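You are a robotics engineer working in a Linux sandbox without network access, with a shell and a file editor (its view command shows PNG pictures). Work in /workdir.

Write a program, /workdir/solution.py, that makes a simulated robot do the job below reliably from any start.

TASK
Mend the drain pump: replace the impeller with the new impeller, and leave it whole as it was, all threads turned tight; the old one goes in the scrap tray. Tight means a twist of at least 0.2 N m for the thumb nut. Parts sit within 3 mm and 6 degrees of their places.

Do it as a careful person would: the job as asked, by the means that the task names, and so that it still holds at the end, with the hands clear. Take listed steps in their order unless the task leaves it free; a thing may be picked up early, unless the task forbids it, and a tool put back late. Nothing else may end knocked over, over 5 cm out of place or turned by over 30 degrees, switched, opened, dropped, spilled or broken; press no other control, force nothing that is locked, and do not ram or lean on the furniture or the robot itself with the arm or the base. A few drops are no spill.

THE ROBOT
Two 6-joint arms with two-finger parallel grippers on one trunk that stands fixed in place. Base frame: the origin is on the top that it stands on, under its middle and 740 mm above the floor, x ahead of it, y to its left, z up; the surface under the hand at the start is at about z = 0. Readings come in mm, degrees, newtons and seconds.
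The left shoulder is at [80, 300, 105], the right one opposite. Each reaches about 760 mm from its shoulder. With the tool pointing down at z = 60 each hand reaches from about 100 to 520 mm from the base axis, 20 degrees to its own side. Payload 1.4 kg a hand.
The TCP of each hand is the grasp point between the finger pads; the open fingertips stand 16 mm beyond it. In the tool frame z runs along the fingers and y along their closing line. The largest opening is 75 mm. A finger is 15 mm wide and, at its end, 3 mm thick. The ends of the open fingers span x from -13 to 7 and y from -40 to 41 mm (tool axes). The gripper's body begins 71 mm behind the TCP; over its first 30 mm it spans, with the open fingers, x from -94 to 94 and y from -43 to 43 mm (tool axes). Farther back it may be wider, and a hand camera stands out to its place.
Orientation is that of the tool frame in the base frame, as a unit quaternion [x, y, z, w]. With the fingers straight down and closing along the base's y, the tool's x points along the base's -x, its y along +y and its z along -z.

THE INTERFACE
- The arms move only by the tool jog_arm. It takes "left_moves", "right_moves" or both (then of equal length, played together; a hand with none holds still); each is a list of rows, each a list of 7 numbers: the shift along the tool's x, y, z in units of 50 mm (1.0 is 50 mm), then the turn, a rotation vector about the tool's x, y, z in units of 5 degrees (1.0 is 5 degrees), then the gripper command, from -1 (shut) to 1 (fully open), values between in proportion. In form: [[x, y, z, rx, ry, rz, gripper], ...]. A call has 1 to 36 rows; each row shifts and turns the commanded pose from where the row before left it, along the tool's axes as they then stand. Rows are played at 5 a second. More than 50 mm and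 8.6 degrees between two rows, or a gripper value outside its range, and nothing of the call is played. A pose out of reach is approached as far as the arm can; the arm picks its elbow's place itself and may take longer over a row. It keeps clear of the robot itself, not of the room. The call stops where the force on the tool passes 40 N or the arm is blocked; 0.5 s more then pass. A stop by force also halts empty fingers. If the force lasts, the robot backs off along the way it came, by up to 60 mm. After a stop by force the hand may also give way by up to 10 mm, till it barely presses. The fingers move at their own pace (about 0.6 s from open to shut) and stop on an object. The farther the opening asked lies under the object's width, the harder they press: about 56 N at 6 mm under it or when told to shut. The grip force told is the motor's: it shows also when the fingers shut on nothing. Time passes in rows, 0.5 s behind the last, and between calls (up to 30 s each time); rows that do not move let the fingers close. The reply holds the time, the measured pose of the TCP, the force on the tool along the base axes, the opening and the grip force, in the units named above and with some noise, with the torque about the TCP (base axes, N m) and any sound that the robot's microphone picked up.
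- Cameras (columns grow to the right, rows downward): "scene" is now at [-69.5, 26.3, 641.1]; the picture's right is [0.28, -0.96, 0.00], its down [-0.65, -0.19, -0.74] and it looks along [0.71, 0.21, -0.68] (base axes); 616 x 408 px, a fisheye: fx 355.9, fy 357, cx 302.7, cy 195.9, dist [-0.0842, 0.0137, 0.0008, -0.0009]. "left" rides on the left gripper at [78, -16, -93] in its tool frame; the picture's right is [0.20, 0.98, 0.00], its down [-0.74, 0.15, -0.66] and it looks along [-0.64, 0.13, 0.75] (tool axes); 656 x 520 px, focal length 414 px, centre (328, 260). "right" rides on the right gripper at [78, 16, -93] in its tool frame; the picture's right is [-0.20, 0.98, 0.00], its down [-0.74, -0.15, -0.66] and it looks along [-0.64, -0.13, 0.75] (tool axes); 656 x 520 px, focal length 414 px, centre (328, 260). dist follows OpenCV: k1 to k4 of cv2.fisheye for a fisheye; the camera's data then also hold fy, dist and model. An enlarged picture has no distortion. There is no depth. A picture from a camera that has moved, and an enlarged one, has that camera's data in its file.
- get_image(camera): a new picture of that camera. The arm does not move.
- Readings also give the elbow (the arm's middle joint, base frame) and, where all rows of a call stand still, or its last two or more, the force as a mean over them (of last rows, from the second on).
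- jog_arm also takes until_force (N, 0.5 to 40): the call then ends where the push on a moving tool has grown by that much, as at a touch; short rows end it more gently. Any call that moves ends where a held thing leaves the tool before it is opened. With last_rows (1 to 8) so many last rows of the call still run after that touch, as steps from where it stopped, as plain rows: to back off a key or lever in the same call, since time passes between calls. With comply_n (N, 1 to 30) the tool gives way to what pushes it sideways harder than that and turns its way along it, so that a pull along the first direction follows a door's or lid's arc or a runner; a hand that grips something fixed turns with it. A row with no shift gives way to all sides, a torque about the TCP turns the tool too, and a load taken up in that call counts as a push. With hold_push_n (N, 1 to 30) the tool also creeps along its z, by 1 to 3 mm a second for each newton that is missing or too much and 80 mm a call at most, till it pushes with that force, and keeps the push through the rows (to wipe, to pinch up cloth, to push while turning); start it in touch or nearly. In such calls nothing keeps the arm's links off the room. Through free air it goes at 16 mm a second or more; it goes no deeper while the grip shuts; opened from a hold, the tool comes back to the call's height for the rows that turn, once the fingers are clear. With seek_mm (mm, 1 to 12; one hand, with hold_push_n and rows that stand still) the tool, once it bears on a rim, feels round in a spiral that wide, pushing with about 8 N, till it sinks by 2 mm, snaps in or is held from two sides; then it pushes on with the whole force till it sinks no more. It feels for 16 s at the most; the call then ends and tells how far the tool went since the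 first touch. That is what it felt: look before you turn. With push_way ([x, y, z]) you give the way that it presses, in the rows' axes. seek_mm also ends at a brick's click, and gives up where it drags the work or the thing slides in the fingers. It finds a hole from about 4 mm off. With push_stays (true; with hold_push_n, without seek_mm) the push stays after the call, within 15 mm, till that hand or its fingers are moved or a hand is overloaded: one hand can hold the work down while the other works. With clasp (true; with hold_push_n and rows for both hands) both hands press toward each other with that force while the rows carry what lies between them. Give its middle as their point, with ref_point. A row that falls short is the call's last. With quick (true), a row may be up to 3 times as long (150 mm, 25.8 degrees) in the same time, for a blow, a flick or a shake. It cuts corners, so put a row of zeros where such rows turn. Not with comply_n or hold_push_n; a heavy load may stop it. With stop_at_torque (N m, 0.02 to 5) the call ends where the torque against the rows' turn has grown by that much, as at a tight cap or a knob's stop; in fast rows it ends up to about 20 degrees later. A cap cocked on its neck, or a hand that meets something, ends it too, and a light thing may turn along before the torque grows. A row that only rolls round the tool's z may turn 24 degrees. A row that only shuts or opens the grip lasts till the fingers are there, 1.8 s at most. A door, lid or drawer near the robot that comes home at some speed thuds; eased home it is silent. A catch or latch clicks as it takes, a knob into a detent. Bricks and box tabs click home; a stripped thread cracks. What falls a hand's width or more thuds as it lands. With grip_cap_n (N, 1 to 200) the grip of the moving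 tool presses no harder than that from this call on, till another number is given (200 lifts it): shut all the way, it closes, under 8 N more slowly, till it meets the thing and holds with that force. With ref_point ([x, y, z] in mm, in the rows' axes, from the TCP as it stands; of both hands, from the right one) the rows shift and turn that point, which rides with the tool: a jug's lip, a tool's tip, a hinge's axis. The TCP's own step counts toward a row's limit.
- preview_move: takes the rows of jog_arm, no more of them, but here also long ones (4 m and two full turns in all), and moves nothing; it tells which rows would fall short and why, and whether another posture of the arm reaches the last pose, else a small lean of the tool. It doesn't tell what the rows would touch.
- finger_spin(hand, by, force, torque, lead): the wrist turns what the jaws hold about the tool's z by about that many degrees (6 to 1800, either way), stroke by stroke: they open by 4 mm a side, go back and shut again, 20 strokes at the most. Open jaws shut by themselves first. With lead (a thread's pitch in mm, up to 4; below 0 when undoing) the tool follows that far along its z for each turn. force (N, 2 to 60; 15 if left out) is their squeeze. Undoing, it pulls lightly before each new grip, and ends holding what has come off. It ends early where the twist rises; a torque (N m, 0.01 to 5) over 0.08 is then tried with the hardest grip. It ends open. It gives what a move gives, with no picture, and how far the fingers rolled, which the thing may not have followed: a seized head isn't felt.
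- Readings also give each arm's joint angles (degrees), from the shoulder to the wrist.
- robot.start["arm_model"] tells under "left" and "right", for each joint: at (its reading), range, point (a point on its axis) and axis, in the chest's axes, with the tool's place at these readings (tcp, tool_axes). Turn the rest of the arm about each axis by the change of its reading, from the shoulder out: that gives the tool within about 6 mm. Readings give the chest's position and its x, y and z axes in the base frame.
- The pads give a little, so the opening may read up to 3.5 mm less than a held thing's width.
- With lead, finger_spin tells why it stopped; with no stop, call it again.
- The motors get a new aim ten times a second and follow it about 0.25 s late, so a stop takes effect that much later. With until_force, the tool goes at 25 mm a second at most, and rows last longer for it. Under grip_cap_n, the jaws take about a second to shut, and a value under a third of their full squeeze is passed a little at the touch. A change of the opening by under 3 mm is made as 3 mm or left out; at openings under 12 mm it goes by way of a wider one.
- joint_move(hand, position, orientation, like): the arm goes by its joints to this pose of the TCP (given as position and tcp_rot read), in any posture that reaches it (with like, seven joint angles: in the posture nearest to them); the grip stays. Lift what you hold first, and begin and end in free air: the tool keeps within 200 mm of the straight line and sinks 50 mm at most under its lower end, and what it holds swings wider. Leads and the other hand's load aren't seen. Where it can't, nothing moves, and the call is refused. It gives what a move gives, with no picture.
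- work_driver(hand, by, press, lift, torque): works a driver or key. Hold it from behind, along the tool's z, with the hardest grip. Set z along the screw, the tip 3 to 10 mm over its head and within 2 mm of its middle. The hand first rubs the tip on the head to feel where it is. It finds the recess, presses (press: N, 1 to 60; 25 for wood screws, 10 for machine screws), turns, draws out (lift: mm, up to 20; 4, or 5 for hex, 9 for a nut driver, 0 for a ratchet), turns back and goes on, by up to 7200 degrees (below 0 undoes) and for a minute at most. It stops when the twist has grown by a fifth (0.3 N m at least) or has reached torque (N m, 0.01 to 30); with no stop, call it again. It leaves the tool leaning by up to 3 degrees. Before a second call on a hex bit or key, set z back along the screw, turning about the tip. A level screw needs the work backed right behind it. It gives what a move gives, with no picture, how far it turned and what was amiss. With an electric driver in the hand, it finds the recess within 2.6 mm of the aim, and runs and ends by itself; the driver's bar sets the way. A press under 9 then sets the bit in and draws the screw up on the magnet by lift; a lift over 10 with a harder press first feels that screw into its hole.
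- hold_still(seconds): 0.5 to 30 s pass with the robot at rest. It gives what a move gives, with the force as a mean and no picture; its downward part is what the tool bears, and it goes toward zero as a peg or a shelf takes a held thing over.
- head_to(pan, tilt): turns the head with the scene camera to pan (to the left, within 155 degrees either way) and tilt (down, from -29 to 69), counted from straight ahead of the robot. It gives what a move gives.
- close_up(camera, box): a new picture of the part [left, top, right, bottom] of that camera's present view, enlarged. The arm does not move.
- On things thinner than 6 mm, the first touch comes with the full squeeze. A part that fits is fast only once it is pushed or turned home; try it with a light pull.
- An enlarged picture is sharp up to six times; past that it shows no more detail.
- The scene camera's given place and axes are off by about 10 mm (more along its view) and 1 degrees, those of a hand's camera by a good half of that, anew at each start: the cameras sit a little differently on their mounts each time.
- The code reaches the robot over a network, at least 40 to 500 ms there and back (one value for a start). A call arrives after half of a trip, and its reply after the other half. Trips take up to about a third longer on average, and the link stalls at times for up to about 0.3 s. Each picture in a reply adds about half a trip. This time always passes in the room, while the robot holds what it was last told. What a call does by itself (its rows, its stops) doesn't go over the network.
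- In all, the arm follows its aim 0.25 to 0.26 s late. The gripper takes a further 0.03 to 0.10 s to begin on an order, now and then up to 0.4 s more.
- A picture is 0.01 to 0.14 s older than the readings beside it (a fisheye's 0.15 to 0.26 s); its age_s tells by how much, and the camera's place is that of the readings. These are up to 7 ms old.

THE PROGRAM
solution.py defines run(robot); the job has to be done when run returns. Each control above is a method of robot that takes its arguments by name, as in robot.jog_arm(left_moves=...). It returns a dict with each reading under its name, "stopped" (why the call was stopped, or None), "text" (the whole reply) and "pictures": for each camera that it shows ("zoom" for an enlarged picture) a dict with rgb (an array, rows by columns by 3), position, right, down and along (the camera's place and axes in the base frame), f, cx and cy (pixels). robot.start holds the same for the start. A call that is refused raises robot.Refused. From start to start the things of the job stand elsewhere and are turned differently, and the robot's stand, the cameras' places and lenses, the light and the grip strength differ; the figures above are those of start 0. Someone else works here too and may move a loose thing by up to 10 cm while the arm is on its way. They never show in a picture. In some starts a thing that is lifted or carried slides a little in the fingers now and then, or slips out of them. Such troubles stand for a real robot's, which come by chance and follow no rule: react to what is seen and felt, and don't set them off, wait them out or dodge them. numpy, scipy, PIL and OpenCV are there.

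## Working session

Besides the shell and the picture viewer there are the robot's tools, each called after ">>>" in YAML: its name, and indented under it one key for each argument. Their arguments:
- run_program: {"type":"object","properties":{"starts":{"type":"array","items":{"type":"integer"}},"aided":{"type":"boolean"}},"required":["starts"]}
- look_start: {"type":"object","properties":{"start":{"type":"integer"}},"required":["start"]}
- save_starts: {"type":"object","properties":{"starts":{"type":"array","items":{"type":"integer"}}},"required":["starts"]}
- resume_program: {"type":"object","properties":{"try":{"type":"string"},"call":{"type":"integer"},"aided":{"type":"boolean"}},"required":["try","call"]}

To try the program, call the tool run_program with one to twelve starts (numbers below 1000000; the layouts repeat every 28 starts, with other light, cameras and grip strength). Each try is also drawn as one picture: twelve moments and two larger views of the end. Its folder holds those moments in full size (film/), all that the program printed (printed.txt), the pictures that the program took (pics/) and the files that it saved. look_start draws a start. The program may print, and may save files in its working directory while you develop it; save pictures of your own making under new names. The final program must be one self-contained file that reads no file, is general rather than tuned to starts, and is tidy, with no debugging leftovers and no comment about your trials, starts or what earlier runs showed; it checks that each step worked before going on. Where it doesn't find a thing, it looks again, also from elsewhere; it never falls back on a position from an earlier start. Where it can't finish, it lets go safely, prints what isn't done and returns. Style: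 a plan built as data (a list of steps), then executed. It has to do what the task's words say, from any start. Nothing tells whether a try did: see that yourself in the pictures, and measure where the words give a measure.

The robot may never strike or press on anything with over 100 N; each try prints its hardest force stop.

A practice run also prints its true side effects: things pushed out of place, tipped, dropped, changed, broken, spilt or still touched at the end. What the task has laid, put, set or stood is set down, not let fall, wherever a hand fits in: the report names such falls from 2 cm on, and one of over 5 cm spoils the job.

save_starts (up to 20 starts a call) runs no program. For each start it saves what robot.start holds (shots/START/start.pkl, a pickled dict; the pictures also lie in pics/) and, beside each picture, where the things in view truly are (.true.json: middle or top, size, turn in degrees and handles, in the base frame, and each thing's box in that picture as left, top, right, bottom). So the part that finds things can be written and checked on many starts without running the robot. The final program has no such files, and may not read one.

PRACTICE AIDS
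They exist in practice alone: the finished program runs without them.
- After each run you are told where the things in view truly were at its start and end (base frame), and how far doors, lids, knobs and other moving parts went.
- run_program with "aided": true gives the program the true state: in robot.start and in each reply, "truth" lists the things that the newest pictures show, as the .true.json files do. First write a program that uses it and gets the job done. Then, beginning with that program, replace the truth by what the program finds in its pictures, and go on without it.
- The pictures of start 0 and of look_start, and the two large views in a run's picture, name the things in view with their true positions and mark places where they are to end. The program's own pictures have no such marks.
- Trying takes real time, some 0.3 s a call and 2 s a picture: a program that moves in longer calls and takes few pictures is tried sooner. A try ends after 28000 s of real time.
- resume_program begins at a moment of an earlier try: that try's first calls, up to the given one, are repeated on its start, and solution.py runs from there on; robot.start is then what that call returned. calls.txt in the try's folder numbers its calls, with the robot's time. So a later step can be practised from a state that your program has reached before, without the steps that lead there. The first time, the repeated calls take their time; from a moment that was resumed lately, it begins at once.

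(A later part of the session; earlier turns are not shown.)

```bash
cd /workdir; cat src/60_bench.py; cat dev/dbg.py dev/t_plan.py dev/t_spots.py dev/x0.py dev/lib.py
```

```text
# ------------------------------------------------- the bench, and ways over it

OVER_TABLE, OVER_PUMP = 55, STUD_TOP + 12
TILTS = -25, -15, -5, 5, 10, 15, 20, 25
TOO_NEAR, WELL_CLEAR = 4, 20


def joint_steps(a, b, degrees):
    n = int(abs(b - a).max() / degrees) + 1
    return [a + (b - a) * (i + 1) / n for i in range(n)]


def cramp(room):
    """What it costs to work with so many mm of room."""
    return np.exp(-max(room, TOO_NEAR) / 8) + (room < TOO_NEAR) * (10 + min(TOO_NEAR - room, 50) / 10)


class Bench:
    """What is known of the arms and the things, and the planning that goes by it."""

    def __init__(self, robot):
        self.robot, self.things = robot, the_things()
        self.arms = [Arm(robot, side) for side in SIDE]
        self.pump, self.head_error = self.things['pump'], np.zeros(3)
        self.table_end = max(arm.pose[0, 3] for arm in self.arms)
        for part in self.things.values():
            if part.seat is not None and part.name != 'new impeller':
                part.put(part.seat, self.pump)

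    def other(self, arm):
        return self.arms[arm is self.arms[0]]

    def carried(self, carrier):
        return [thing for thing in self.things.values() if thing.on is carrier]

    def whole(self, thing, without=None):
        """A thing's shape with the parts that sit on it."""
        return sum((moved(part.shape, part.at) for part in self.carried(thing) if part is not without), thing.shape)

    def solids(self, without=None):
        return [solid for thing in self.carried(None) if thing.at is not None and thing is not without
                for solid in moved(self.whole(thing, without), thing.at)]

    def clearance(self, arm, opening, solids, floor, other_q, load=()):
        """A function of an arm's readings: how far it is from the robot and from the solids that top a floor."""
        hand = np.vstack([hand_balls(arm.side, round(opening)), *(thing.balls() for thing in load)])
        robot = Obstacles(STAND + arm_solids(self.other(arm).side, other_q))
        room = Obstacles([rod('table', 2000, -200, -100), *(s for s in solids if bounds([s])[2, 1] > floor)])

        def clear(q):
            balls, joints = arm_balls(arm.side, q, hand)
            own = Obstacles([strut(*joints[:2], 47)]).gaps(balls[:len(hand)])
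            true_balls = arm_balls(arm.side, q + arm.offsets, hand)[0]
            return min(own.min() + TOO_NEAR, robot.gaps(balls).min() + TOO_NEAR, room.gaps(true_balls).min())
        return clear

    def way_clearance(self, arm, other_q):
        solids = [rod('table', 2000, -100, 35), *self.solids()]
        if self.pump.at is not None:
            solids += moved([block('studs', both(STUD + 8), both(28), (0, STUD_TOP))], self.pump.at)
        return self.clearance(arm, max(arm.opening, arm.width), solids, 34, other_q, self.carried(arm))

    def resting(self, arm):
        """Readings that put an arm out of the way."""
        clear = self.way_clearance(arm, self.other(arm).q)
        swings = SIDE[arm.side] * np.array([45, 30, 60, 15, 0])
        options = [inverse(arm.side, pointing_down(arm_root(arm.side) + rz(a) @ [190, 0, 45], a, 10)) for a in swings]
        return max(options, key=lambda q: min(clear(q), 2 * WELL_CLEAR))

    def lift(self, place):
        """How far a thing has to rise from a place before it can travel."""
        over_pump = (abs(act(inv(self.pump.at), place[:3, 3])[:2]) < [75, 50]).all()
        return (OVER_PUMP if over_pump else OVER_TABLE) - place[2, 3]

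    def room_at(self, arm, thing, place, heights=None):
        """A function of the tool's pose on a thing: the room for coming down to it at this place."""
        clear = self.clearance(arm, thing.grasp.opening, self.solids(thing), place[2, 3] + thing.grasp.tips + 1,
                               self.resting(self.other(arm)))

        def room(tool):
            path = [arm.joints(shift(z=z) @ place @ tool) for z in heights or np.linspace(0, self.lift(place), 3)]
            free = 4 * (min(map(joint_room, path)) - 2.5)
            return free if free < 0 else min(free, *map(clear, path))
        return room

    def choose_grasp(self, thing, goal, spins):
        """The arm and the tool's pose that best take a thing and, if it can be done, also bring it to its goal."""
        options = []
        for arm in self.arms:
            here, there = self.room_at(arm, thing, thing.pose), spins and self.room_at(arm, thing, goal)
            far = sum(norm((T[:3, 3] - arm_root(arm.side))[:2]) ** 2 for T in (thing.pose, goal)) / 1e6
            for tilt in TILTS:
                arriving = lru_cache(None)(lambda yaw: cramp(there(thing.tool(yaw, tilt))))
                for yaw in thing.grasp.turns:
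                    tool = thing.tool(yaw, tilt)
                    room = here(tool)
                    if room > TOO_NEAR / 2:
                        cost = 2 * cramp(room) + min((arriving((yaw + spin) % 360) for spin in spins), default=0)
                        roll = arm.joints(thing.pose @ tool)[5]
                        options.append((cost + far + ((tilt - 12) / 45) ** 2 + (roll / 400) ** 2, arm, tool))
        if not options:
            raise Trouble(f'no hand can get at the {thing.name}')
        return min(options, key=lambda option: option[0])[1:]

    def choose_spin(self, thing, goal, spins):
        """The room for bringing a held thing to its goal, and the goal's best turn for that."""
        room, arm = self.room_at(thing.on, thing, goal), thing.on
        options = [(room(frame(rz(spin)) @ inv(thing.at)), goal @ frame(rz(spin))) for spin in spins]
        return min(options, key=lambda o: cramp(o[0]) + (arm.joints(o[1] @ inv(thing.at))[5] / 400) ** 2)

    def choose_spot(self, thing, near):
        """A free place on the table for a held thing, not far from a point."""
        arm, root = thing.on, arm_root(thing.on.side)
        spots = np.array(list(product(np.arange(110, self.table_end - 25, 20), range(-390, 391, 20), [8], [thing.radius])))
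        free = Obstacles(self.solids(thing) + STAND).gaps(spots)
        reach = norm(spots[:, :2] - root[:2], 1)
        costs = 6 * np.maximum(60 - free, 0) + norm(spots[:, :2] - near[:2], 1) + 3 * np.maximum(abs(reach - 280) - 80, 0)
        options = []
        for i in np.argsort(costs)[:150:3]:
            room, place = self.choose_spin(thing, standing(spots[i]), range(0, 360, 30))
            options.append((costs[i] / 200 + cramp(room), place))
            if room > WELL_CLEAR:
                break
        return min(options, key=lambda option: option[0])[1]

    def choose_strokes(self, nut):
        """The arm, its tilt and the widest range of headings in which it can turn a nut on its stud."""
        options = []
        for arm, tilt in product(self.arms, (5, 10, 15)):
            seat = self.pump.at @ nut.seat
            room, way = self.room_at(arm, nut, seat, [2]), act(inv(seat), arm_root(arm.side))
            yaws = np.degrees(np.arctan2(-way[1], -way[0])) + np.arange(-105, 106, 7.5)
            good = np.array([room(nut.tool(yaw, tilt)) > 8 for yaw in yaws])
            run = max(np.split(yaws, np.flatnonzero(np.diff(good)) + 1)[int(not good[0])::2], key=len, default=[0])
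            options.append((run[-1] - run[0] - 2 * abs(tilt - 10) - norm(way[:2]) / 5, arm, tilt, run[0], run[-1]))
        _, arm, tilt, first, last = max(options, key=lambda option: option[0])
        if last - first < 45:
            raise Trouble(f'no hand can turn the {nut.name}')
        return arm, tilt, first, last

    def choose_lookout(self, arm, point):
        """Readings at which an arm's camera looks at a point from a safe distance, or None."""
        clear = self.way_clearance(arm, self.resting(self.other(arm)))
        poses = [pointing_down([*point[:2], z] - rz(yaw) @ [far, 0, 0], yaw, 10)
                 for yaw in range(0, 360, 15) for far in (150, 210) for z in (140, 170)]
        options = [q for q in map(arm.joints, poses) if joint_room(q) > 4 and abs(q[0]) < 100]
        best = max(options, key=lambda q: min(clear(q), 50) - abs(q - arm.q).max() / 10, default=None)
        return best if best is not None and clear(best) > WELL_CLEAR else None

    def route(self, arm, goal):
        """Readings through which an arm gets to a goal, well clear of everything once it is away from both ends."""
        clear, start = self.way_clearance(arm, self.other(arm).q), arm.q
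        ends = [(q, clear(q) - 2) for q in (start, goal)]

        def free(a, b):
            steps = joint_steps(a, b, 2)
            return all(clear(q) >= min(WELL_CLEAR, *(room + abs(q - end).max() / 2 for end, room in ends))
                       for q in steps[::5] + steps)

        def length(vias):
            return sum(norm((b - a) * [2, 2, 2, 1, 1, .5]) for a, b in zip([start, *vias], [*vias, goal]))

        if free(start, goal):
            return [goal]
        chance = np.random.default_rng(0)
        vias = [start + (goal - start) * chance.choice([0, .5, 1]) + chance.normal(0, size, 6) * [1, 1, 1, 1, .2, 1]
                for size in np.linspace(4, 30, 200)]
        vias = sorted((q for q in vias if joint_room(q) > 3 and clear(q) > WELL_CLEAR), key=lambda q: length([q]))
        firsts, lasts = [], []
        for q in vias:
            leaves, arrives = free(start, q), free(q, goal)
            if leaves and arrives:
                return [q, goal]
            firsts += [q] * leaves
            lasts += [q] * arrives
        for a, b in sorted(product(firsts, lasts), key=length)[:300]:
            if free(a, b):
                return [a, b, goal]
        raise Trouble(f'the {arm.side} arm has no clear way')


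# development only: logging, overlays
import pickle, sys, time, os
np.set_printoptions(precision=2,suppress=True,linewidth=200)
LOGF=open('log.txt','a') if os.path.basename(os.getcwd()).count('_start') else sys.stdout
def log(*a): print(*a,file=LOGF,flush=True)
def overlay(pic,edges_at,fit,scale=1):
    im=cv2.resize((255*(pic.rgb/255.)**.8).astype('uint8'),None,fx=scale,fy=scale,interpolation=cv2.INTER_CUBIC)
    e=edges_at(fit.pose)
    if len(e.points):
        g,w=pic.match(e,2); ok=(norm(g-e.pixels,1)<1)&(w>0)
        for p,o in zip(e.pixels,ok): cv2.circle(im,tuple(int(x) for x in ((p+.5)*scale-.5)*16),12,(0,255,0) if o else (255,0,255),-1,cv2.LINE_AA,4)
    return im
class Rec:
    n=0; truth=None
    def __init__(s,robot):
        s.r=robot; s.start=robot.start; s.Refused=robot.Refused; s.calls=[]; s.last=robot.start; s.truth=robot.start.get('truth')
    def __getattr__(s,name):
        def f(**k):
            try: r=getattr(s.r,name)(**k)
            except s.Refused as e:
                log('REFUSED',name,e); raise
            Rec.n+=1
            e={a:b for a,b in r.items() if a!='pictures'}
            if r.get('truth'): s.truth=r['truth']
            with open('calls.pkl','ab') as F: pickle.dump((Rec.n,name,k,e),F)
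            h=k.get('hand') or ('left' if 'left_moves' in k else 'right' if 'right_moves' in k else None)
            opts={a:b for a,b in k.items() if not a.endswith('moves') and a not in('hand','position','orientation')}
            if h and h+'_position' in r:
                extra=[l for l in r['text'].split('\n') if not l.startswith(('t:','left_','right_','chest','head pan')) and 'joints allow' not in l]
                log(f"#{Rec.n} t{r['t']} {name[:6]} {h[0]} n{len(k.get(h+'_moves',[]))}",r[h+'_position'],'F',r[h+'_force'],r[h+'_moment'],'w',r[h+'_width'],r[h+'_grip_force'],opts or '',*extra)
                s.last=r
            else: log(f'#{Rec.n}',name,opts)
            for p in r.get('pictures',{}).values(): p['n']=Rec.n
            return r
        return f
_init=Picture.__init__
def _i(s,d,*a): _init(s,d,*a); s.n=d.get('n',0); s.k=0; s.data=d
Picture.__init__=_i
_fit=Picture.fit
def _f(s,edges_at,expected,cov,*a,**k):
    t=time.time(); f=_fit(s,edges_at,expected,cov,*a,**k); s.k+=1
    log(f'   fit {s.n}.{s.k} {sys._getframe(1).f_code.co_name} score {f.score:.2f} n {f.count} moved',untwist(inv(expected)@f.pose),'sd',np.sqrt(np.diag(f.cov)),f'{time.time()-t:.1f}s')
    if LOGF is not sys.stdout: cv2.imwrite(f'fit{s.n:04d}_{s.k}.jpg',overlay(s,edges_at,f)[...,::-1],[1,92])
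    return f
Picture.fit=_f
def true(robot,name): return [t for t in robot.truth if t['name']==name]
def tell(robot,*names):
    log('   TRUTH',[(t['name'],t['centre'],t['yaw'],t['tilt']) for t in robot.truth if 'centre' in t and any(n in t['name'] for n in names)])
def keep(name,**k): pickle.dump(k,open(name+'.pkl','wb'))
def keep_view(name,arm,pic,**k): keep(name,data=pic.data,camera=pic.camera,hidden=pic.hidden,eye=arm.eye,pose=arm.pose,width=arm.width,**k)
def save_arm(name,*arms,**k): keep(name,arms=[{a:b for a,b in x.__dict__.items() if a!='robot'} for x in arms],n=Rec.n,**k); log('SAVED',name,'at call',Rec.n)
def load_arm(path,robot):
    d=pickle.load(open(path,'rb')); out=[]
    for a in d['arms']: x=Arm.__new__(Arm); x.__dict__.update(a); x.robot=robot; out.append(x)
    Rec.n=d['n']; return out,d
def pumpshape(n):
    parts=[BASE,moved(VOLUTE,shift(z=65)),moved(CHAMBER,shift(z=95)),moved(NUT,shift(STUD,0,125)),moved(NUT,shift(-STUD,0,125))]
    return sum(parts[:n],[])
import sys; sys.path.insert(0,'/workdir/dev'); from t_spots import *
class R0:
    def __init__(s,n): s.start=pickle.load(open(f'/workdir/shots/{n}/start.pkl','rb'))
EXTRA={2:{'new impeller':standing((290,50),0)},9:{'leaflet':standing((-75,-150),93)},16:{'scrap tray':standing((185,-436),-75)}}
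def make(n):
    b=Bench(R0(n)); tr=truth(pickle.load(open(f'/workdir/dev/survey/{n}.pkl','rb'))['views'][0]); tr.update(EXTRA.get(n,{}))
    for k,T in tr.items(): b.things[k].put(T)
    return b
def sim(b,out):
    T=b.things
    def go(arm,q):
        o=b.other(arm); r=b.resting(o)
        if abs(o.q-r).max()>3: out.append('.'*(len(b.route(o,r))-1)); o.q=r
        out.append('.'*(len(b.route(arm,q))-1)); arm.q=q
    def top(arm,place,tool): return arm.joints(shift(z=b.lift(place))@place@tool)
    def pick(t,goal,spins):
        arm,tool=b.choose_grasp(t,goal,spins); arm.opening=arm.width=t.grasp.opening; room=b.room_at(arm,t,t.pose)(tool)
        out.append(f' {t.name[:3]}:{arm.side[0].upper()}{np.degrees(np.arcsin(tool[2,0]))*-1:.0f}/{room:.0f}'); go(arm,top(arm,t.pose,tool)); t.put(inv(tool),arm); arm.opening=arm.width=t.grasp.width
    def park(t,near):
        arm=t.on; P=b.choose_spot(t,near); out.append(f'>({P[0,3]:.0f},{P[1,3]:.0f})/{b.room_at(arm,t,P)(inv(t.at)):.0f}'); go(arm,top(arm,P,inv(t.at))); t.put(P)
    def carry(t,goal,spins,on):
        for _ in range(3):
            pick(t,goal,spins); room,P=b.choose_spin(t,goal,spins)
            if room>TOO_NEAR: out.append(f'>{room:.0f}'); go(t.on,top(t.on,P,inv(t.at))); t.put(inv(on.at)@P,on); return
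            park(t,goal[:3,3])
        out.append('FAILED')
    for arm in b.arms: go(arm,b.resting(arm))
    for arm in b.arms:
        q=b.choose_lookout(arm,b.pump.at[:3,3])
        if q is None: out.append('NOLOOK')
        else: go(arm,q)
    W=b.pump.at; nuts=T['first thumb nut'],T['second thumb nut']
    for t in nuts:
        arm,tilt,a,c=b.choose_strokes(t); out.append(f' [{arm.side[0]}{tilt}:{c-a:.0f}]'); t.put(shift(z=5.2)@t.seat,b.pump); pick(t,W,()); park(t,W[:3,3])
    for t in T['lint chamber'],T['volute']: pick(t,W,()); park(t,W[:3,3])
    carry(T['old impeller'],T['scrap tray'].at@shift(z=4),ALL_ROUND,T['scrap tray'])
    for t in T['new impeller'],T['volute'],T['lint chamber'],*nuts: carry(t,W@t.seat,range(0,360,t.period),b.pump)
    for arm in b.arms: go(arm,b.resting(arm))
if __name__=='__main__':
  for n in eval(sys.argv[1]):
    out=[]; t0=time.time()
    try: sim(make(n),out)
    except Trouble as e: out.append(' TROUBLE '+str(e))
    print(n,''.join(out),f'{time.time()-t0:.0f}s',flush=True)
import sys,re; sys.path.insert(0,'/workdir/dev'); from lib import *
class Fake:
    def __init__(s,V): s.V=V
    def get_image(s,camera): return {'pictures':{'scene':s.V['scene']}}
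    def close_up(s,camera,box): return {'pictures':{'zoom':s.zoom}}
TH=the_things(); NAMES={'pump':'pump volute','scrap tray':'scrap tray','leaflet':'pump leaflet','new impeller':'new impeller'}
WHOLE=BASE+moved(VOLUTE,shift(z=65))+moved(CHAMBER,shift(z=95))+moved(NUT,shift(STUD,0,125))+moved(NUT,shift(-STUD,0,125))
def truth(V):
    t={t['name']:t for t in V['truth']}; o={}
    for n,m in NAMES.items():
        if m in t: o[n]=standing(t[m]['centre'],t[m]['yaw'])@{'pump':shift(-6),'leaflet':shift(y=-96.5)}.get(n,np.eye(4))
    return o
if __name__=='__main__':
  for s in eval(sys.argv[1]):
    V=pickle.load(open(f'dev/survey/{s}.pkl','rb'))['views'][0]; r=Fake(V); v=View(r,'scene'); tr=truth(V)
    known=sum((arm_solids(k,q) for k,q in V['q'].items()),[]); line=f'{s:2d}'
    for n in NAMES:
        if n not in tr: continue
        th=TH[n]; sp=v.spots(th.cue,known); shape=WHOLE if n=='pump' else th.shape
        c=act(tr[n],(0,52,0) if n=='leaflet' else (0,0,0))
        d=[norm((p-c)[:2]) for p in sp]; k=next((i for i,x in enumerate(d) if x<40+th.cue.radius),None)
        line+=f' | {n[:5]} {k}/{len(sp)}'
        if k is not None:
            line+=f' d{d[k]:.0f}'
            if len(sys.argv)>2:
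                r.zoom=V['zooms'][NAMES[n]]; t0=time.time(); sc,P=v.examine(th,shape,sp[k],known); e=P[:2,3]-tr[n][:2,3]
                line+=f' s{sc:.2f} e{e[0]:.0f},{e[1]:.0f},{wrap(heading(P)-heading(tr[n]),th.period if n!='leaflet' else 360):.0f} {time.time()-t0:.0f}s'
        known=known+moved(shape,tr[n])
    print(line,flush=True)
# exploration helpers
def qrows(A,path):
    aims,last=[],A.q
    for q in path:
        A.push=A.friction*np.clip((q-last)/.15,-1,1); aims.append(forward(A.side,np.clip(q+A.push,LIMITS[:,0]+.3,LIMITS[:,1]-.3))); last=q
    return A.rows(aims,60,25)
def jmove(A,T,deg=5):
    q=A.joints(T); n=int(abs(q-A.q).max()/deg)+1
    if joint_room(q)<0: log('NO ROOM',q)
    return A.follow([A.q+(q-A.q)*(i+1)/n for i in range(n)])
def held(A,shape,G,cov=None):
    pic=A.look(); f=pic.fit(lambda T: pic.edges(shape,T),inv(A.eye)@G,spread(3,3,3,3,3,3) if cov is None else cov,30)
    log('held',untwist(inv(G)@A.eye@f.pose),f.score); return A.eye@f.pose,pic
def setdown(A,T):
    A.line(shift(z=12)@T,15)
    o=A.line(shift(z=-10)@T,3,until_force=5); log('touch at',A.pose[:3,3],'want',T[:3,3],o['stopped'])
    A.note(A.robot.hold_still(seconds=.5))
def release(A,w,up=40):
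    A.fingers(w); A.line(shift(z=up)@A.pose,10); log('cmd-q',inverse(A.side,A.command)-A.q,'push',A.push); A.resume_command(); log('cmd-q',inverse(A.side,A.command)-A.q)
def pinch(p,yaw,tilt=0,at=(-4,0,8)): return pointing_down(p,yaw,tilt)@shift(*-np.array(at,float))
def zoom(r,side,pic,pt,half=70):
    u,v=pic.project(act(inv(pic.camera),pt)).clip(half,pic.size-half); r.close_up(camera=side,box=[int(u-half),int(v-half),int(u+half),int(v+half)])
def tips(p,yaw,tilt): return shift(z=9*np.sin(np.radians(tilt))+1)@pointing_down(p,yaw,tilt)@shift(2.5,0,-17)
def pick(A,shape,place,zt,yaw,tilt,w,grip=0,yaws=(0,)):
    A.opening=w
    for h,sl,wide in ((45,10,50),(14,3,0)):
        T=tips(act(place,(0,0,zt)),yaw,tilt); A.line(shift(z=h)@T,15); pic=A.look()
        if len(yaws)>1:
            E=inv(pic.camera)@place; a=max(yaws,key=lambda a: pic.fit(lambda T: pic.edges(shape,T),E@frame(rz(a)),spread(6,6,5,2,2,8),wide).score); place=place@frame(rz(a)); yaws=(0,)
        f,place=A.sight(pic,shape,place,wide=wide,slack=spread(sl,sl,0,0,0,sl/2)); log('place',place[:3,3],heading(place))
    T=tips(act(place,(0,0,zt)),yaw,tilt); A.line(T,6); A.sight(A.look(),shape,place); A.settle(T,1.2,1,2); log('miss',untwist(inv(T)@A.pose))
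    G=inv(A.pose)@place; A.fingers(grip); A.line(shift(z=40)@A.pose,10); G,_=held(A,shape,G,spread(3,3,3,1.5,1.5,3)); return G
def gauge(A,S,W,shape,G,seat,free):
    pic=A.look(); A.sight(pic,S,W,[(shape,inv(A.eye)@G)],wide=0)
    f=pic.fit(lambda T: pic.edges(shape,T),inv(A.eye)@G,spread(.7,.7,.7,.5,.5,.5 if not free else .01)); G=A.eye@f.pose
    e=untwist(inv(seat)@A.pose@G); log('GAUGE',e); return G,e
def mate(A,S,W,shape,G,seat,entry,free=False):
    for h in (14,7,3):
        A.line(shift(z=entry+h)@seat@inv(G),6); G,e=gauge(A,S,W,shape,G,seat,free)
    for k in range(3):
        if norm(e[:2])<.7 and abs(e[5])<.7: break
        A.settle(shift(z=entry+2)@seat@inv(G),.5,.5,1); G,e=gauge(A,S,W,shape,G,seat,free)
    return G
import glob,sys
_src=''.join(open(f).read() for f in sorted(glob.glob('/workdir/src/*.py')))
exec(compile(_src,'src','exec'))
import pickle,time,os,json
from PIL import Image
np.set_printoptions(precision=2,suppress=True,linewidth=200)
def overlay(pic,edges_at,T,scale=1):
    im=cv2.resize((255*(pic.rgb/255.)**.8).astype('uint8'),None,fx=scale,fy=scale,interpolation=cv2.INTER_CUBIC)
    e=edges_at(T)
    if len(e.points):
        g,w=pic.match(e,2); ok=(norm(g-e.pixels,1)<1)&(w>0)
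        for p,o in zip(e.pixels,ok): cv2.circle(im,tuple(int(x) for x in ((p+.5)*scale-.5)*16),12,(0,255,0) if o else (255,0,255),-1,cv2.LINE_AA,4)
    return im
def view(path):
    d=pickle.load(open(path,'rb')); p=Picture(d['data']); p.camera=d['camera']; p.hidden=d['hidden']; p.d=d; return p
def loadpic(png):
    d=json.load(open(png[:-4]+'.json')); d['rgb']=np.array(Image.open(png).convert('RGB')); return d
def sheet(ims,out,cols=3):
    h=max(i.shape[0] for i in ims); w=max(i.shape[1] for i in ims); M=np.zeros((h*((len(ims)+cols-1)//cols),w*cols,3),'uint8')
    for k,i in enumerate(ims): M[k//cols*h:k//cols*h+i.shape[0],k%cols*w:k%cols*w+i.shape[1]]=i
    Image.fromarray(M).save(out)
```

```bash
cd /workdir; for i in 13 14 15 16 17 18 19; do echo "== e$i"; cat dev/e$i.py; done; ls runs; ls runs/018_start0 | head -30
```

```text
== e13
def run(robot):
    r=Rec(robot); (A,B),d=load_arm('/workdir/runs/015_start0/pushed.pkl',r); W=standing((250,50),-90); I=impeller('white')
    B.note(r.jog_arm(right_moves=B.rows([B.command]*2))); B.command=forward('right',B.q); B.fingers(34); pic=B.look(); keep_view('i0',B,pic); tell(r,'new imp')
    B.line(shift(z=20)@B.pose,10); pic=B.look(); B.sight(pic,pumpshape(1),W,wide=30); keep_view('i1',B,pic); B.line(shift(z=60)@B.pose,20); B.resume_command(); jmove(B,pointing_down((200,-300,190),0,15))
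    S=pumpshape(1)+moved(I,shift(z=64))
    for shape,z0,zt,spot,yaw,n in ((VOLUTE,65,7,(339,443),-90,'vol'),(CHAMBER,95,6,(331,324),-88,'cha')):
        place=standing(spot,yaw); A.opening=75; jmove(A,shift(z=120)@tips(act(place,(0,0,zt)),yaw,15))
        G=pick(A,shape,place,zt,yaw,15,75,45); seat=W@shift(z=z0)
        A.line(shift(z=70)@A.pose,25); jmove(A,shift(0,130,160-z0)@seat@inv(G)); A.line(shift(z=160-z0)@seat@inv(G),25); A.sight(A.look(),S,W,[(shape,inv(A.eye)@G)],wide=40)
        G=mate(A,S,W,shape,G,seat,138-z0); tell(r,'vol','lint'); save_arm('hover'+n,A,B,G=G,seat=seat)
        o=A.line(shift(z=138-z0-14)@seat@inv(G),2.5,until_force=6); G,e=gauge(A,S,W,shape,G,seat,False); tell(r,'vol','lint')
        if e[2]>138-z0-4: log('STUCK'); return
        o=A.line(shift(z=-8)@seat@inv(G),4,until_force=8); G,e=gauge(A,S,W,shape,G,seat,False); tell(r,'vol','lint','seal')
        A.fingers(75); S=S+moved(shape,shift(z=z0)); pic=A.look(); A.sight(pic,S,W); keep_view(n+'0',A,pic); A.line(shift(z=160-z0-zt)@A.pose,15); A.resume_command(); pic=A.look(); A.sight(pic,S,W); keep_view(n+'1',A,pic); tell(r,'vol','lint','seal')
        jmove(A,pointing_down((250,220,190),-90,15)); save_arm(n,A,B)
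== e14
def run(robot):
    r=Rec(robot); (A,B),d=load_arm('/workdir/runs/016_start0/hovervol.pkl',r); W=standing((250,50),-90); I=impeller('white'); G=d['G']
    A.note(r.hold_still(seconds=.5)); A.resume_command()
    S=pumpshape(1)+moved(I,shift(z=64))
    for shape,z0,zt,spot,yaw,n in ((VOLUTE,65,7,(339,443),-90,'vol'),(CHAMBER,95,6,(331,324),-88,'cha')):
        seat=W@shift(z=z0)
        if n=='cha':
            place=standing(spot,yaw); A.opening=75; jmove(A,shift(z=120)@tips(act(place,(0,0,zt)),yaw,15))
            G=pick(A,shape,place,zt,yaw,15,75,45)
            A.line(shift(z=70)@A.pose,25); jmove(A,shift(0,130,160-z0)@seat@inv(G))
        A.line(shift(z=160-z0)@seat@inv(G),25); A.sight(A.look(),S,W,[(shape,inv(A.eye)@G)],wide=40)
        G=mate(A,S,W,shape,G,seat,140-z0); tell(r,'vol','lint'); save_arm('hover'+n,A,B,G=G,seat=seat)
        o=A.line(shift(z=138-z0-14)@seat@inv(G),2.5,until_force=6); G,e=gauge(A,S,W,shape,G,seat,False); tell(r,'vol','lint')
        if e[2]>138-z0-4: log('STUCK'); return
        o=A.line(shift(z=-8)@seat@inv(G),4,until_force=8); G,e=gauge(A,S,W,shape,G,seat,False); tell(r,'vol','lint','seal')
        A.fingers(75); S=S+moved(shape,shift(z=z0)); pic=A.look(); A.sight(pic,S,W); keep_view(n+'0',A,pic); A.line(shift(z=160-z0-zt)@A.pose,15); pic=A.look(); A.sight(pic,S,W); keep_view(n+'1',A,pic); tell(r,'vol','lint','seal')
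        jmove(A,pointing_down((250,220,190),-90,15)); save_arm(n,A,B)
    place=standing((228,206)); A.opening=45; jmove(A,tips((228,206,120),-30,10)); G=pick(A,NUT,place,5,-30,10,45,20)
    seat=standing((250,96),heading(A.pose@G)+70,125)
    A.line(shift(z=130)@A.pose,30); jmove(A,shift(z=40)@seat@inv(G)); A.sight(A.look(),S,W,[(NUT,inv(A.eye)@G)],wide=40)
    G=mate(A,S,W,NUT,G,seat,15,True); tell(r,'nut'); save_arm('hovernut',A,B,G=G,seat=seat)
    o=A.line(shift(z=-3)@seat@inv(G),2,until_force=5); G,e=gauge(A,S,W,NUT,G,seat,True); tell(r,'nut'); save_arm('onnut',A,B,G=G,seat=seat)
== e15
def run(robot):
    r=Rec(robot); (A,B),d=load_arm('/workdir/runs/017_start0/onnut.pkl',r); W=standing((250,50),-90); G=d['G']; seat=d['seat']; S=pumpshape(3)
    for z in (9,4,0):
        A.line(shift(z=z)@seat@inv(G),2); G,e=gauge(A,S,W,NUT,G,seat,True); tell(r,'nut')
    if e[2]>8: log('STUCK'); return
    rise=5.2; P=lambda yaw,dz=0: tips((250,96,128.5+dz),yaw,10)
    def arc(a,b,step=22,dz=0): return qrows(A,[A.joints(P(y,dz)) for y in np.linspace(a,b,int(abs(b-a)/step)+2)[1:]])
    y0=heading(A.pose@frame(rz(180))); log('yaw',y0,heading(A.pose))
    A.opening=38; A.jog(A.rows([A.command]*3)); A.look(); tell(r,'nut'); A.jog(arc(40,50,22,2),quick=True)
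    for k in range(14):
        pic=A.look(); N=inv(pic.camera)@W@shift(-STUD,0,125+rise)
        A.sight(pic,S,W,[(NUT,N)]); N=inv(pic.camera)@W@shift(-STUD,0,125+rise)
        f=pic.fit(lambda T: pic.edges(NUT,T),N,spread(.3,.3,2,.3,.3,.01)); rise=(inv(W)@pic.camera@f.pose)[2,3]-125; log('rise',rise); tell(r,'nut'); keep_view(f'n{k}',A,pic); save_arm(f'k{k}',A,B)
        A.opening=23; A.jog(A.rows([A.command]*3)+arc(50,-160,22,-2),quick=True)
        A.opening=38; A.jog(A.rows([A.command]*3)+arc(-160,50,22,0),quick=True)
== e16
def run(robot):
    r=Rec(robot); (A,B),d=load_arm('/workdir/runs/018_start0/k10.pkl',r); W=standing((250,50),-90); S=pumpshape(3)
    P=lambda yaw,dz=0: tips((250,96,128.5+dz),yaw,10)
    def arc(a,b,step=22,dz=0): return (qrows if step>10 else lambda A,p: A.rows([forward(A.side,q) for q in p],40,8.3))(A,[A.joints(P(y,dz)) for y in np.linspace(a,b,int(abs(b-a)/step)+2)[1:]]) # qrows(A,[A.joints(P(y,dz)) for y in np.linspace(a,b,int(abs(b-a)/step)+2)[1:]])
    A.opening=0; A.jog(A.rows([A.command]*4)); A.jog(arc(50,-50,8))
    for a in range(-50,-165,-5):
        A.jog(arc(a,a-5,8)+A.rows([P(0)]*0)); o=A.note(r.hold_still(seconds=.5)); log('   yaw',a-5,'lag',wrap(heading(A.pose)-180-(a-5)).round(1),'M',A.moment,o.get('heard'))
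        if a%15==0: A.look(); tell(r,'nut')
    A.opening=38; A.jog(A.rows([A.command]*3)+arc(-165,50,22,0),quick=True); A.opening=0; A.jog(A.rows([A.command]*4))
    for a in range(50,-100,-8):
        o=A.jog(arc(a,a-8,9)); log('   yaw',a-8,'lag',wrap(heading(A.pose)-180-(a-8)).round(1),'M',A.moment,o.get('heard'))
        if a%3==0: A.look(); tell(r,'nut')
== e17
def run(robot):
    r=Rec(robot); (A,B),d=load_arm('/workdir/runs/018_start0/k7.pkl',r); W=standing((250,50),-90); S=pumpshape(3)
    P=lambda yaw,dz=0: tips((250,96,128.5+dz),yaw,10)
    def arc(a,b,step=22,dz=0): return qrows(A,[A.joints(P(y,dz)) for y in np.linspace(a,b,int(abs(b-a)/step)+2)[1:]])
    for k in range(7):
        A.opening=15; A.jog(A.rows([A.command]*2))
        R=arc(50,-160,22,-1); o=A.note(r.jog_arm(left_moves=R,quick=True,stop_at_torque=.35)); y=wrap(heading(A.pose)-180); log('yaw',y,o.get('heard'))
        if o['stopped']:
            A.resume_command()
        A.opening=38; A.jog(A.rows([A.command]*3)+arc(y,50,22,0),quick=True); A.look(); tell(r,'nut')
    o=r.preview_move(left_moves=[[0,0,-1,0,0,0,1],[3,0,0,0,0,0,1],[0,4,0,0,0,0,1],[0,0,4,0,0,0,1],[0,0,-4,0,0,0,1]]); log(o)
== e18
def run(robot):
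    r=robot; B=Arm(r,'right'); A=Arm(r,'left'); out=[]
    def pics(tag,pan,tilt):
        r.head_to(pan=pan,tilt=tilt); d=r.get_image(camera='scene')['pictures']['scene']
        keep(tag,scene=d,zooms=[r.close_up(camera='scene',box=b)['pictures']['zoom'] for b in ([0,0,408,408],[208,0,616,408])],q={a.side:a.q for a in (A,B)})
    pics('v0',0,62); pics('v1',-70,55)
    B.line(pointing_down((300,-200,110),20,0),30); A.line(pointing_down((220,330,150),10,10),30); pics('v2',0,62)
    rng=np.random.default_rng(0); root=arm_root('right')
    def pv(path):
        rows=[]; c=B.command
        for T in path: rows.append([*(untwist(inv(c)@T)/[50,50,50,5,5,5]).tolist(),g]); c=T
        try: o=r.preview_move(right_moves=rows)
        except r.Refused as e: return str(e)
        return o['text']
    n=0
    while n<420:
        kind=('root','mast','arm')[n%7//3]; g=rng.choice([0.,1.]); z=rng.uniform(20,150); tilt=rng.uniform(-10,20); rel=rng.uniform(-112,112)
        if kind=='root':
            az=rng.uniform(-40,70); a=root[:2]+rz(az)[:2,0]*260; b=root[:2]+rz(az)[:2,0]*60; yaw=az+rel
        elif kind=='mast':
            az=rng.uniform(-75,40); a=np.array([-15,0])+rz(az)[:2,0]*190; b=np.array([-15,0])+rz(az)[:2,0]*20; d=(a+b)/2-root[:2]; yaw=np.degrees(np.arctan2(d[1],d[0]))+rel
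        else:
            a=np.array([rng.uniform(80,250),40]); b=a+[0,260]; d=a-root[:2]; yaw=np.degrees(np.arctan2(d[1],d[0]))+rel*.8; z=min(z,90)
        P0,P1=pointing_down((*a,z),yaw,tilt),pointing_down((*b,z),yaw,tilt)
        if min(joint_room(inverse('right',T)) for T in between(B.command,P0,30)+between(P0,P1,20)[:5])<2: continue
        n+=1; out.append(dict(kind=kind,g=g,P0=P0,P1=P1,text=pv([P0,P1]),text2=pv([P0,between(P0,P1,20)[-2]]) if n%10==0 else None))
    keep('guard',out=out,ql=A.q,c=B.command)
== e19
def run(robot):
    r=robot; out=[]
    def fish(d,P):
        c=(P-d['position'])@np.c_[d['right'],d['down'],d['along']]; r=np.hypot(c[...,0],c[...,1])+1e-9; a=np.arctan2(r,c[...,2])
        k=a*np.polyval([*d['dist'][::-1],1],a*a)/r
        return np.stack([c[...,0]*k*d['f']+d['cx']-.5,c[...,1]*k*d['fy']+d['cy']-.5],-1)
    q={s:Arm(r,s).q for s in SIDE}; seen=set(); rng=np.random.default_rng()
    for pan,tilt in ((0,60),(-130,66)):
        r.head_to(pan=pan,tilt=tilt); o=r.get_image(camera='scene'); d=o['pictures']['scene']; Z={}
        for t in o['truth']:
            rad={'pump volute':130,'new impeller':60,'scrap tray':110,'pump leaflet':330}.get(t['name'])
            if rad and t['name'] not in seen:
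                c=np.array(t['centre'])+rng.normal(0,8,3); u=fish(d,c); h=min(200,rad/norm(c-d['position'])*d['f']); u=u.clip(h,[616-h,408-h])
                Z[t['name']]=r.close_up(camera='scene',box=[int(x) for x in (*(u-h),*(u+h))])['pictures']['zoom']; seen.add(t['name'])
        out.append(dict(scene=d,zooms=Z,truth=o['truth'],q=q,start={s:r.start[s+'_position'] for s in SIDE}))
        if 'pump leaflet' in seen: break
    keep('survey',views=out)
002_start0
004_start0
005_start0
006_start0
007_start1
007_start3
007_start8
008_start0
009_start0
010_start0
011_start0
012_start0
013_start0
014_start0
015_start0
016_start0
017_start0
018_start0
019_start0
020_start0
021_start0
022_start0
023_start0
023_start1
023_start2
023_start3
023_start4
023_start5
023_start6
023_start7
023_start8
024_start10
024_start11
024_start12
024_start13
024_start14
024_start15
024_start16
024_start17
024_start9
calls.pkl
calls.txt
film
film.png
fit0485_1.jpg
fit0485_2.jpg
fit0487_1.jpg
fit0487_2.jpg
fit0489_1.jpg
fit0489_2.jpg
fit0493_1.jpg
fit0493_2.jpg
fit0496_1.jpg
fit0496_2.jpg
fit0499_1.jpg
fit0499_2.jpg
fit0502_1.jpg
fit0502_2.jpg
fit0505_1.jpg
fit0505_2.jpg
fit0508_1.jpg
fit0508_2.jpg
fit0511_1.jpg
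fit0511_2.jpg
fit0514_1.jpg
fit0514_2.jpg
fit0517_1.jpg
fit0517_2.jpg
fit0520_1.jpg
fit0520_2.jpg
```

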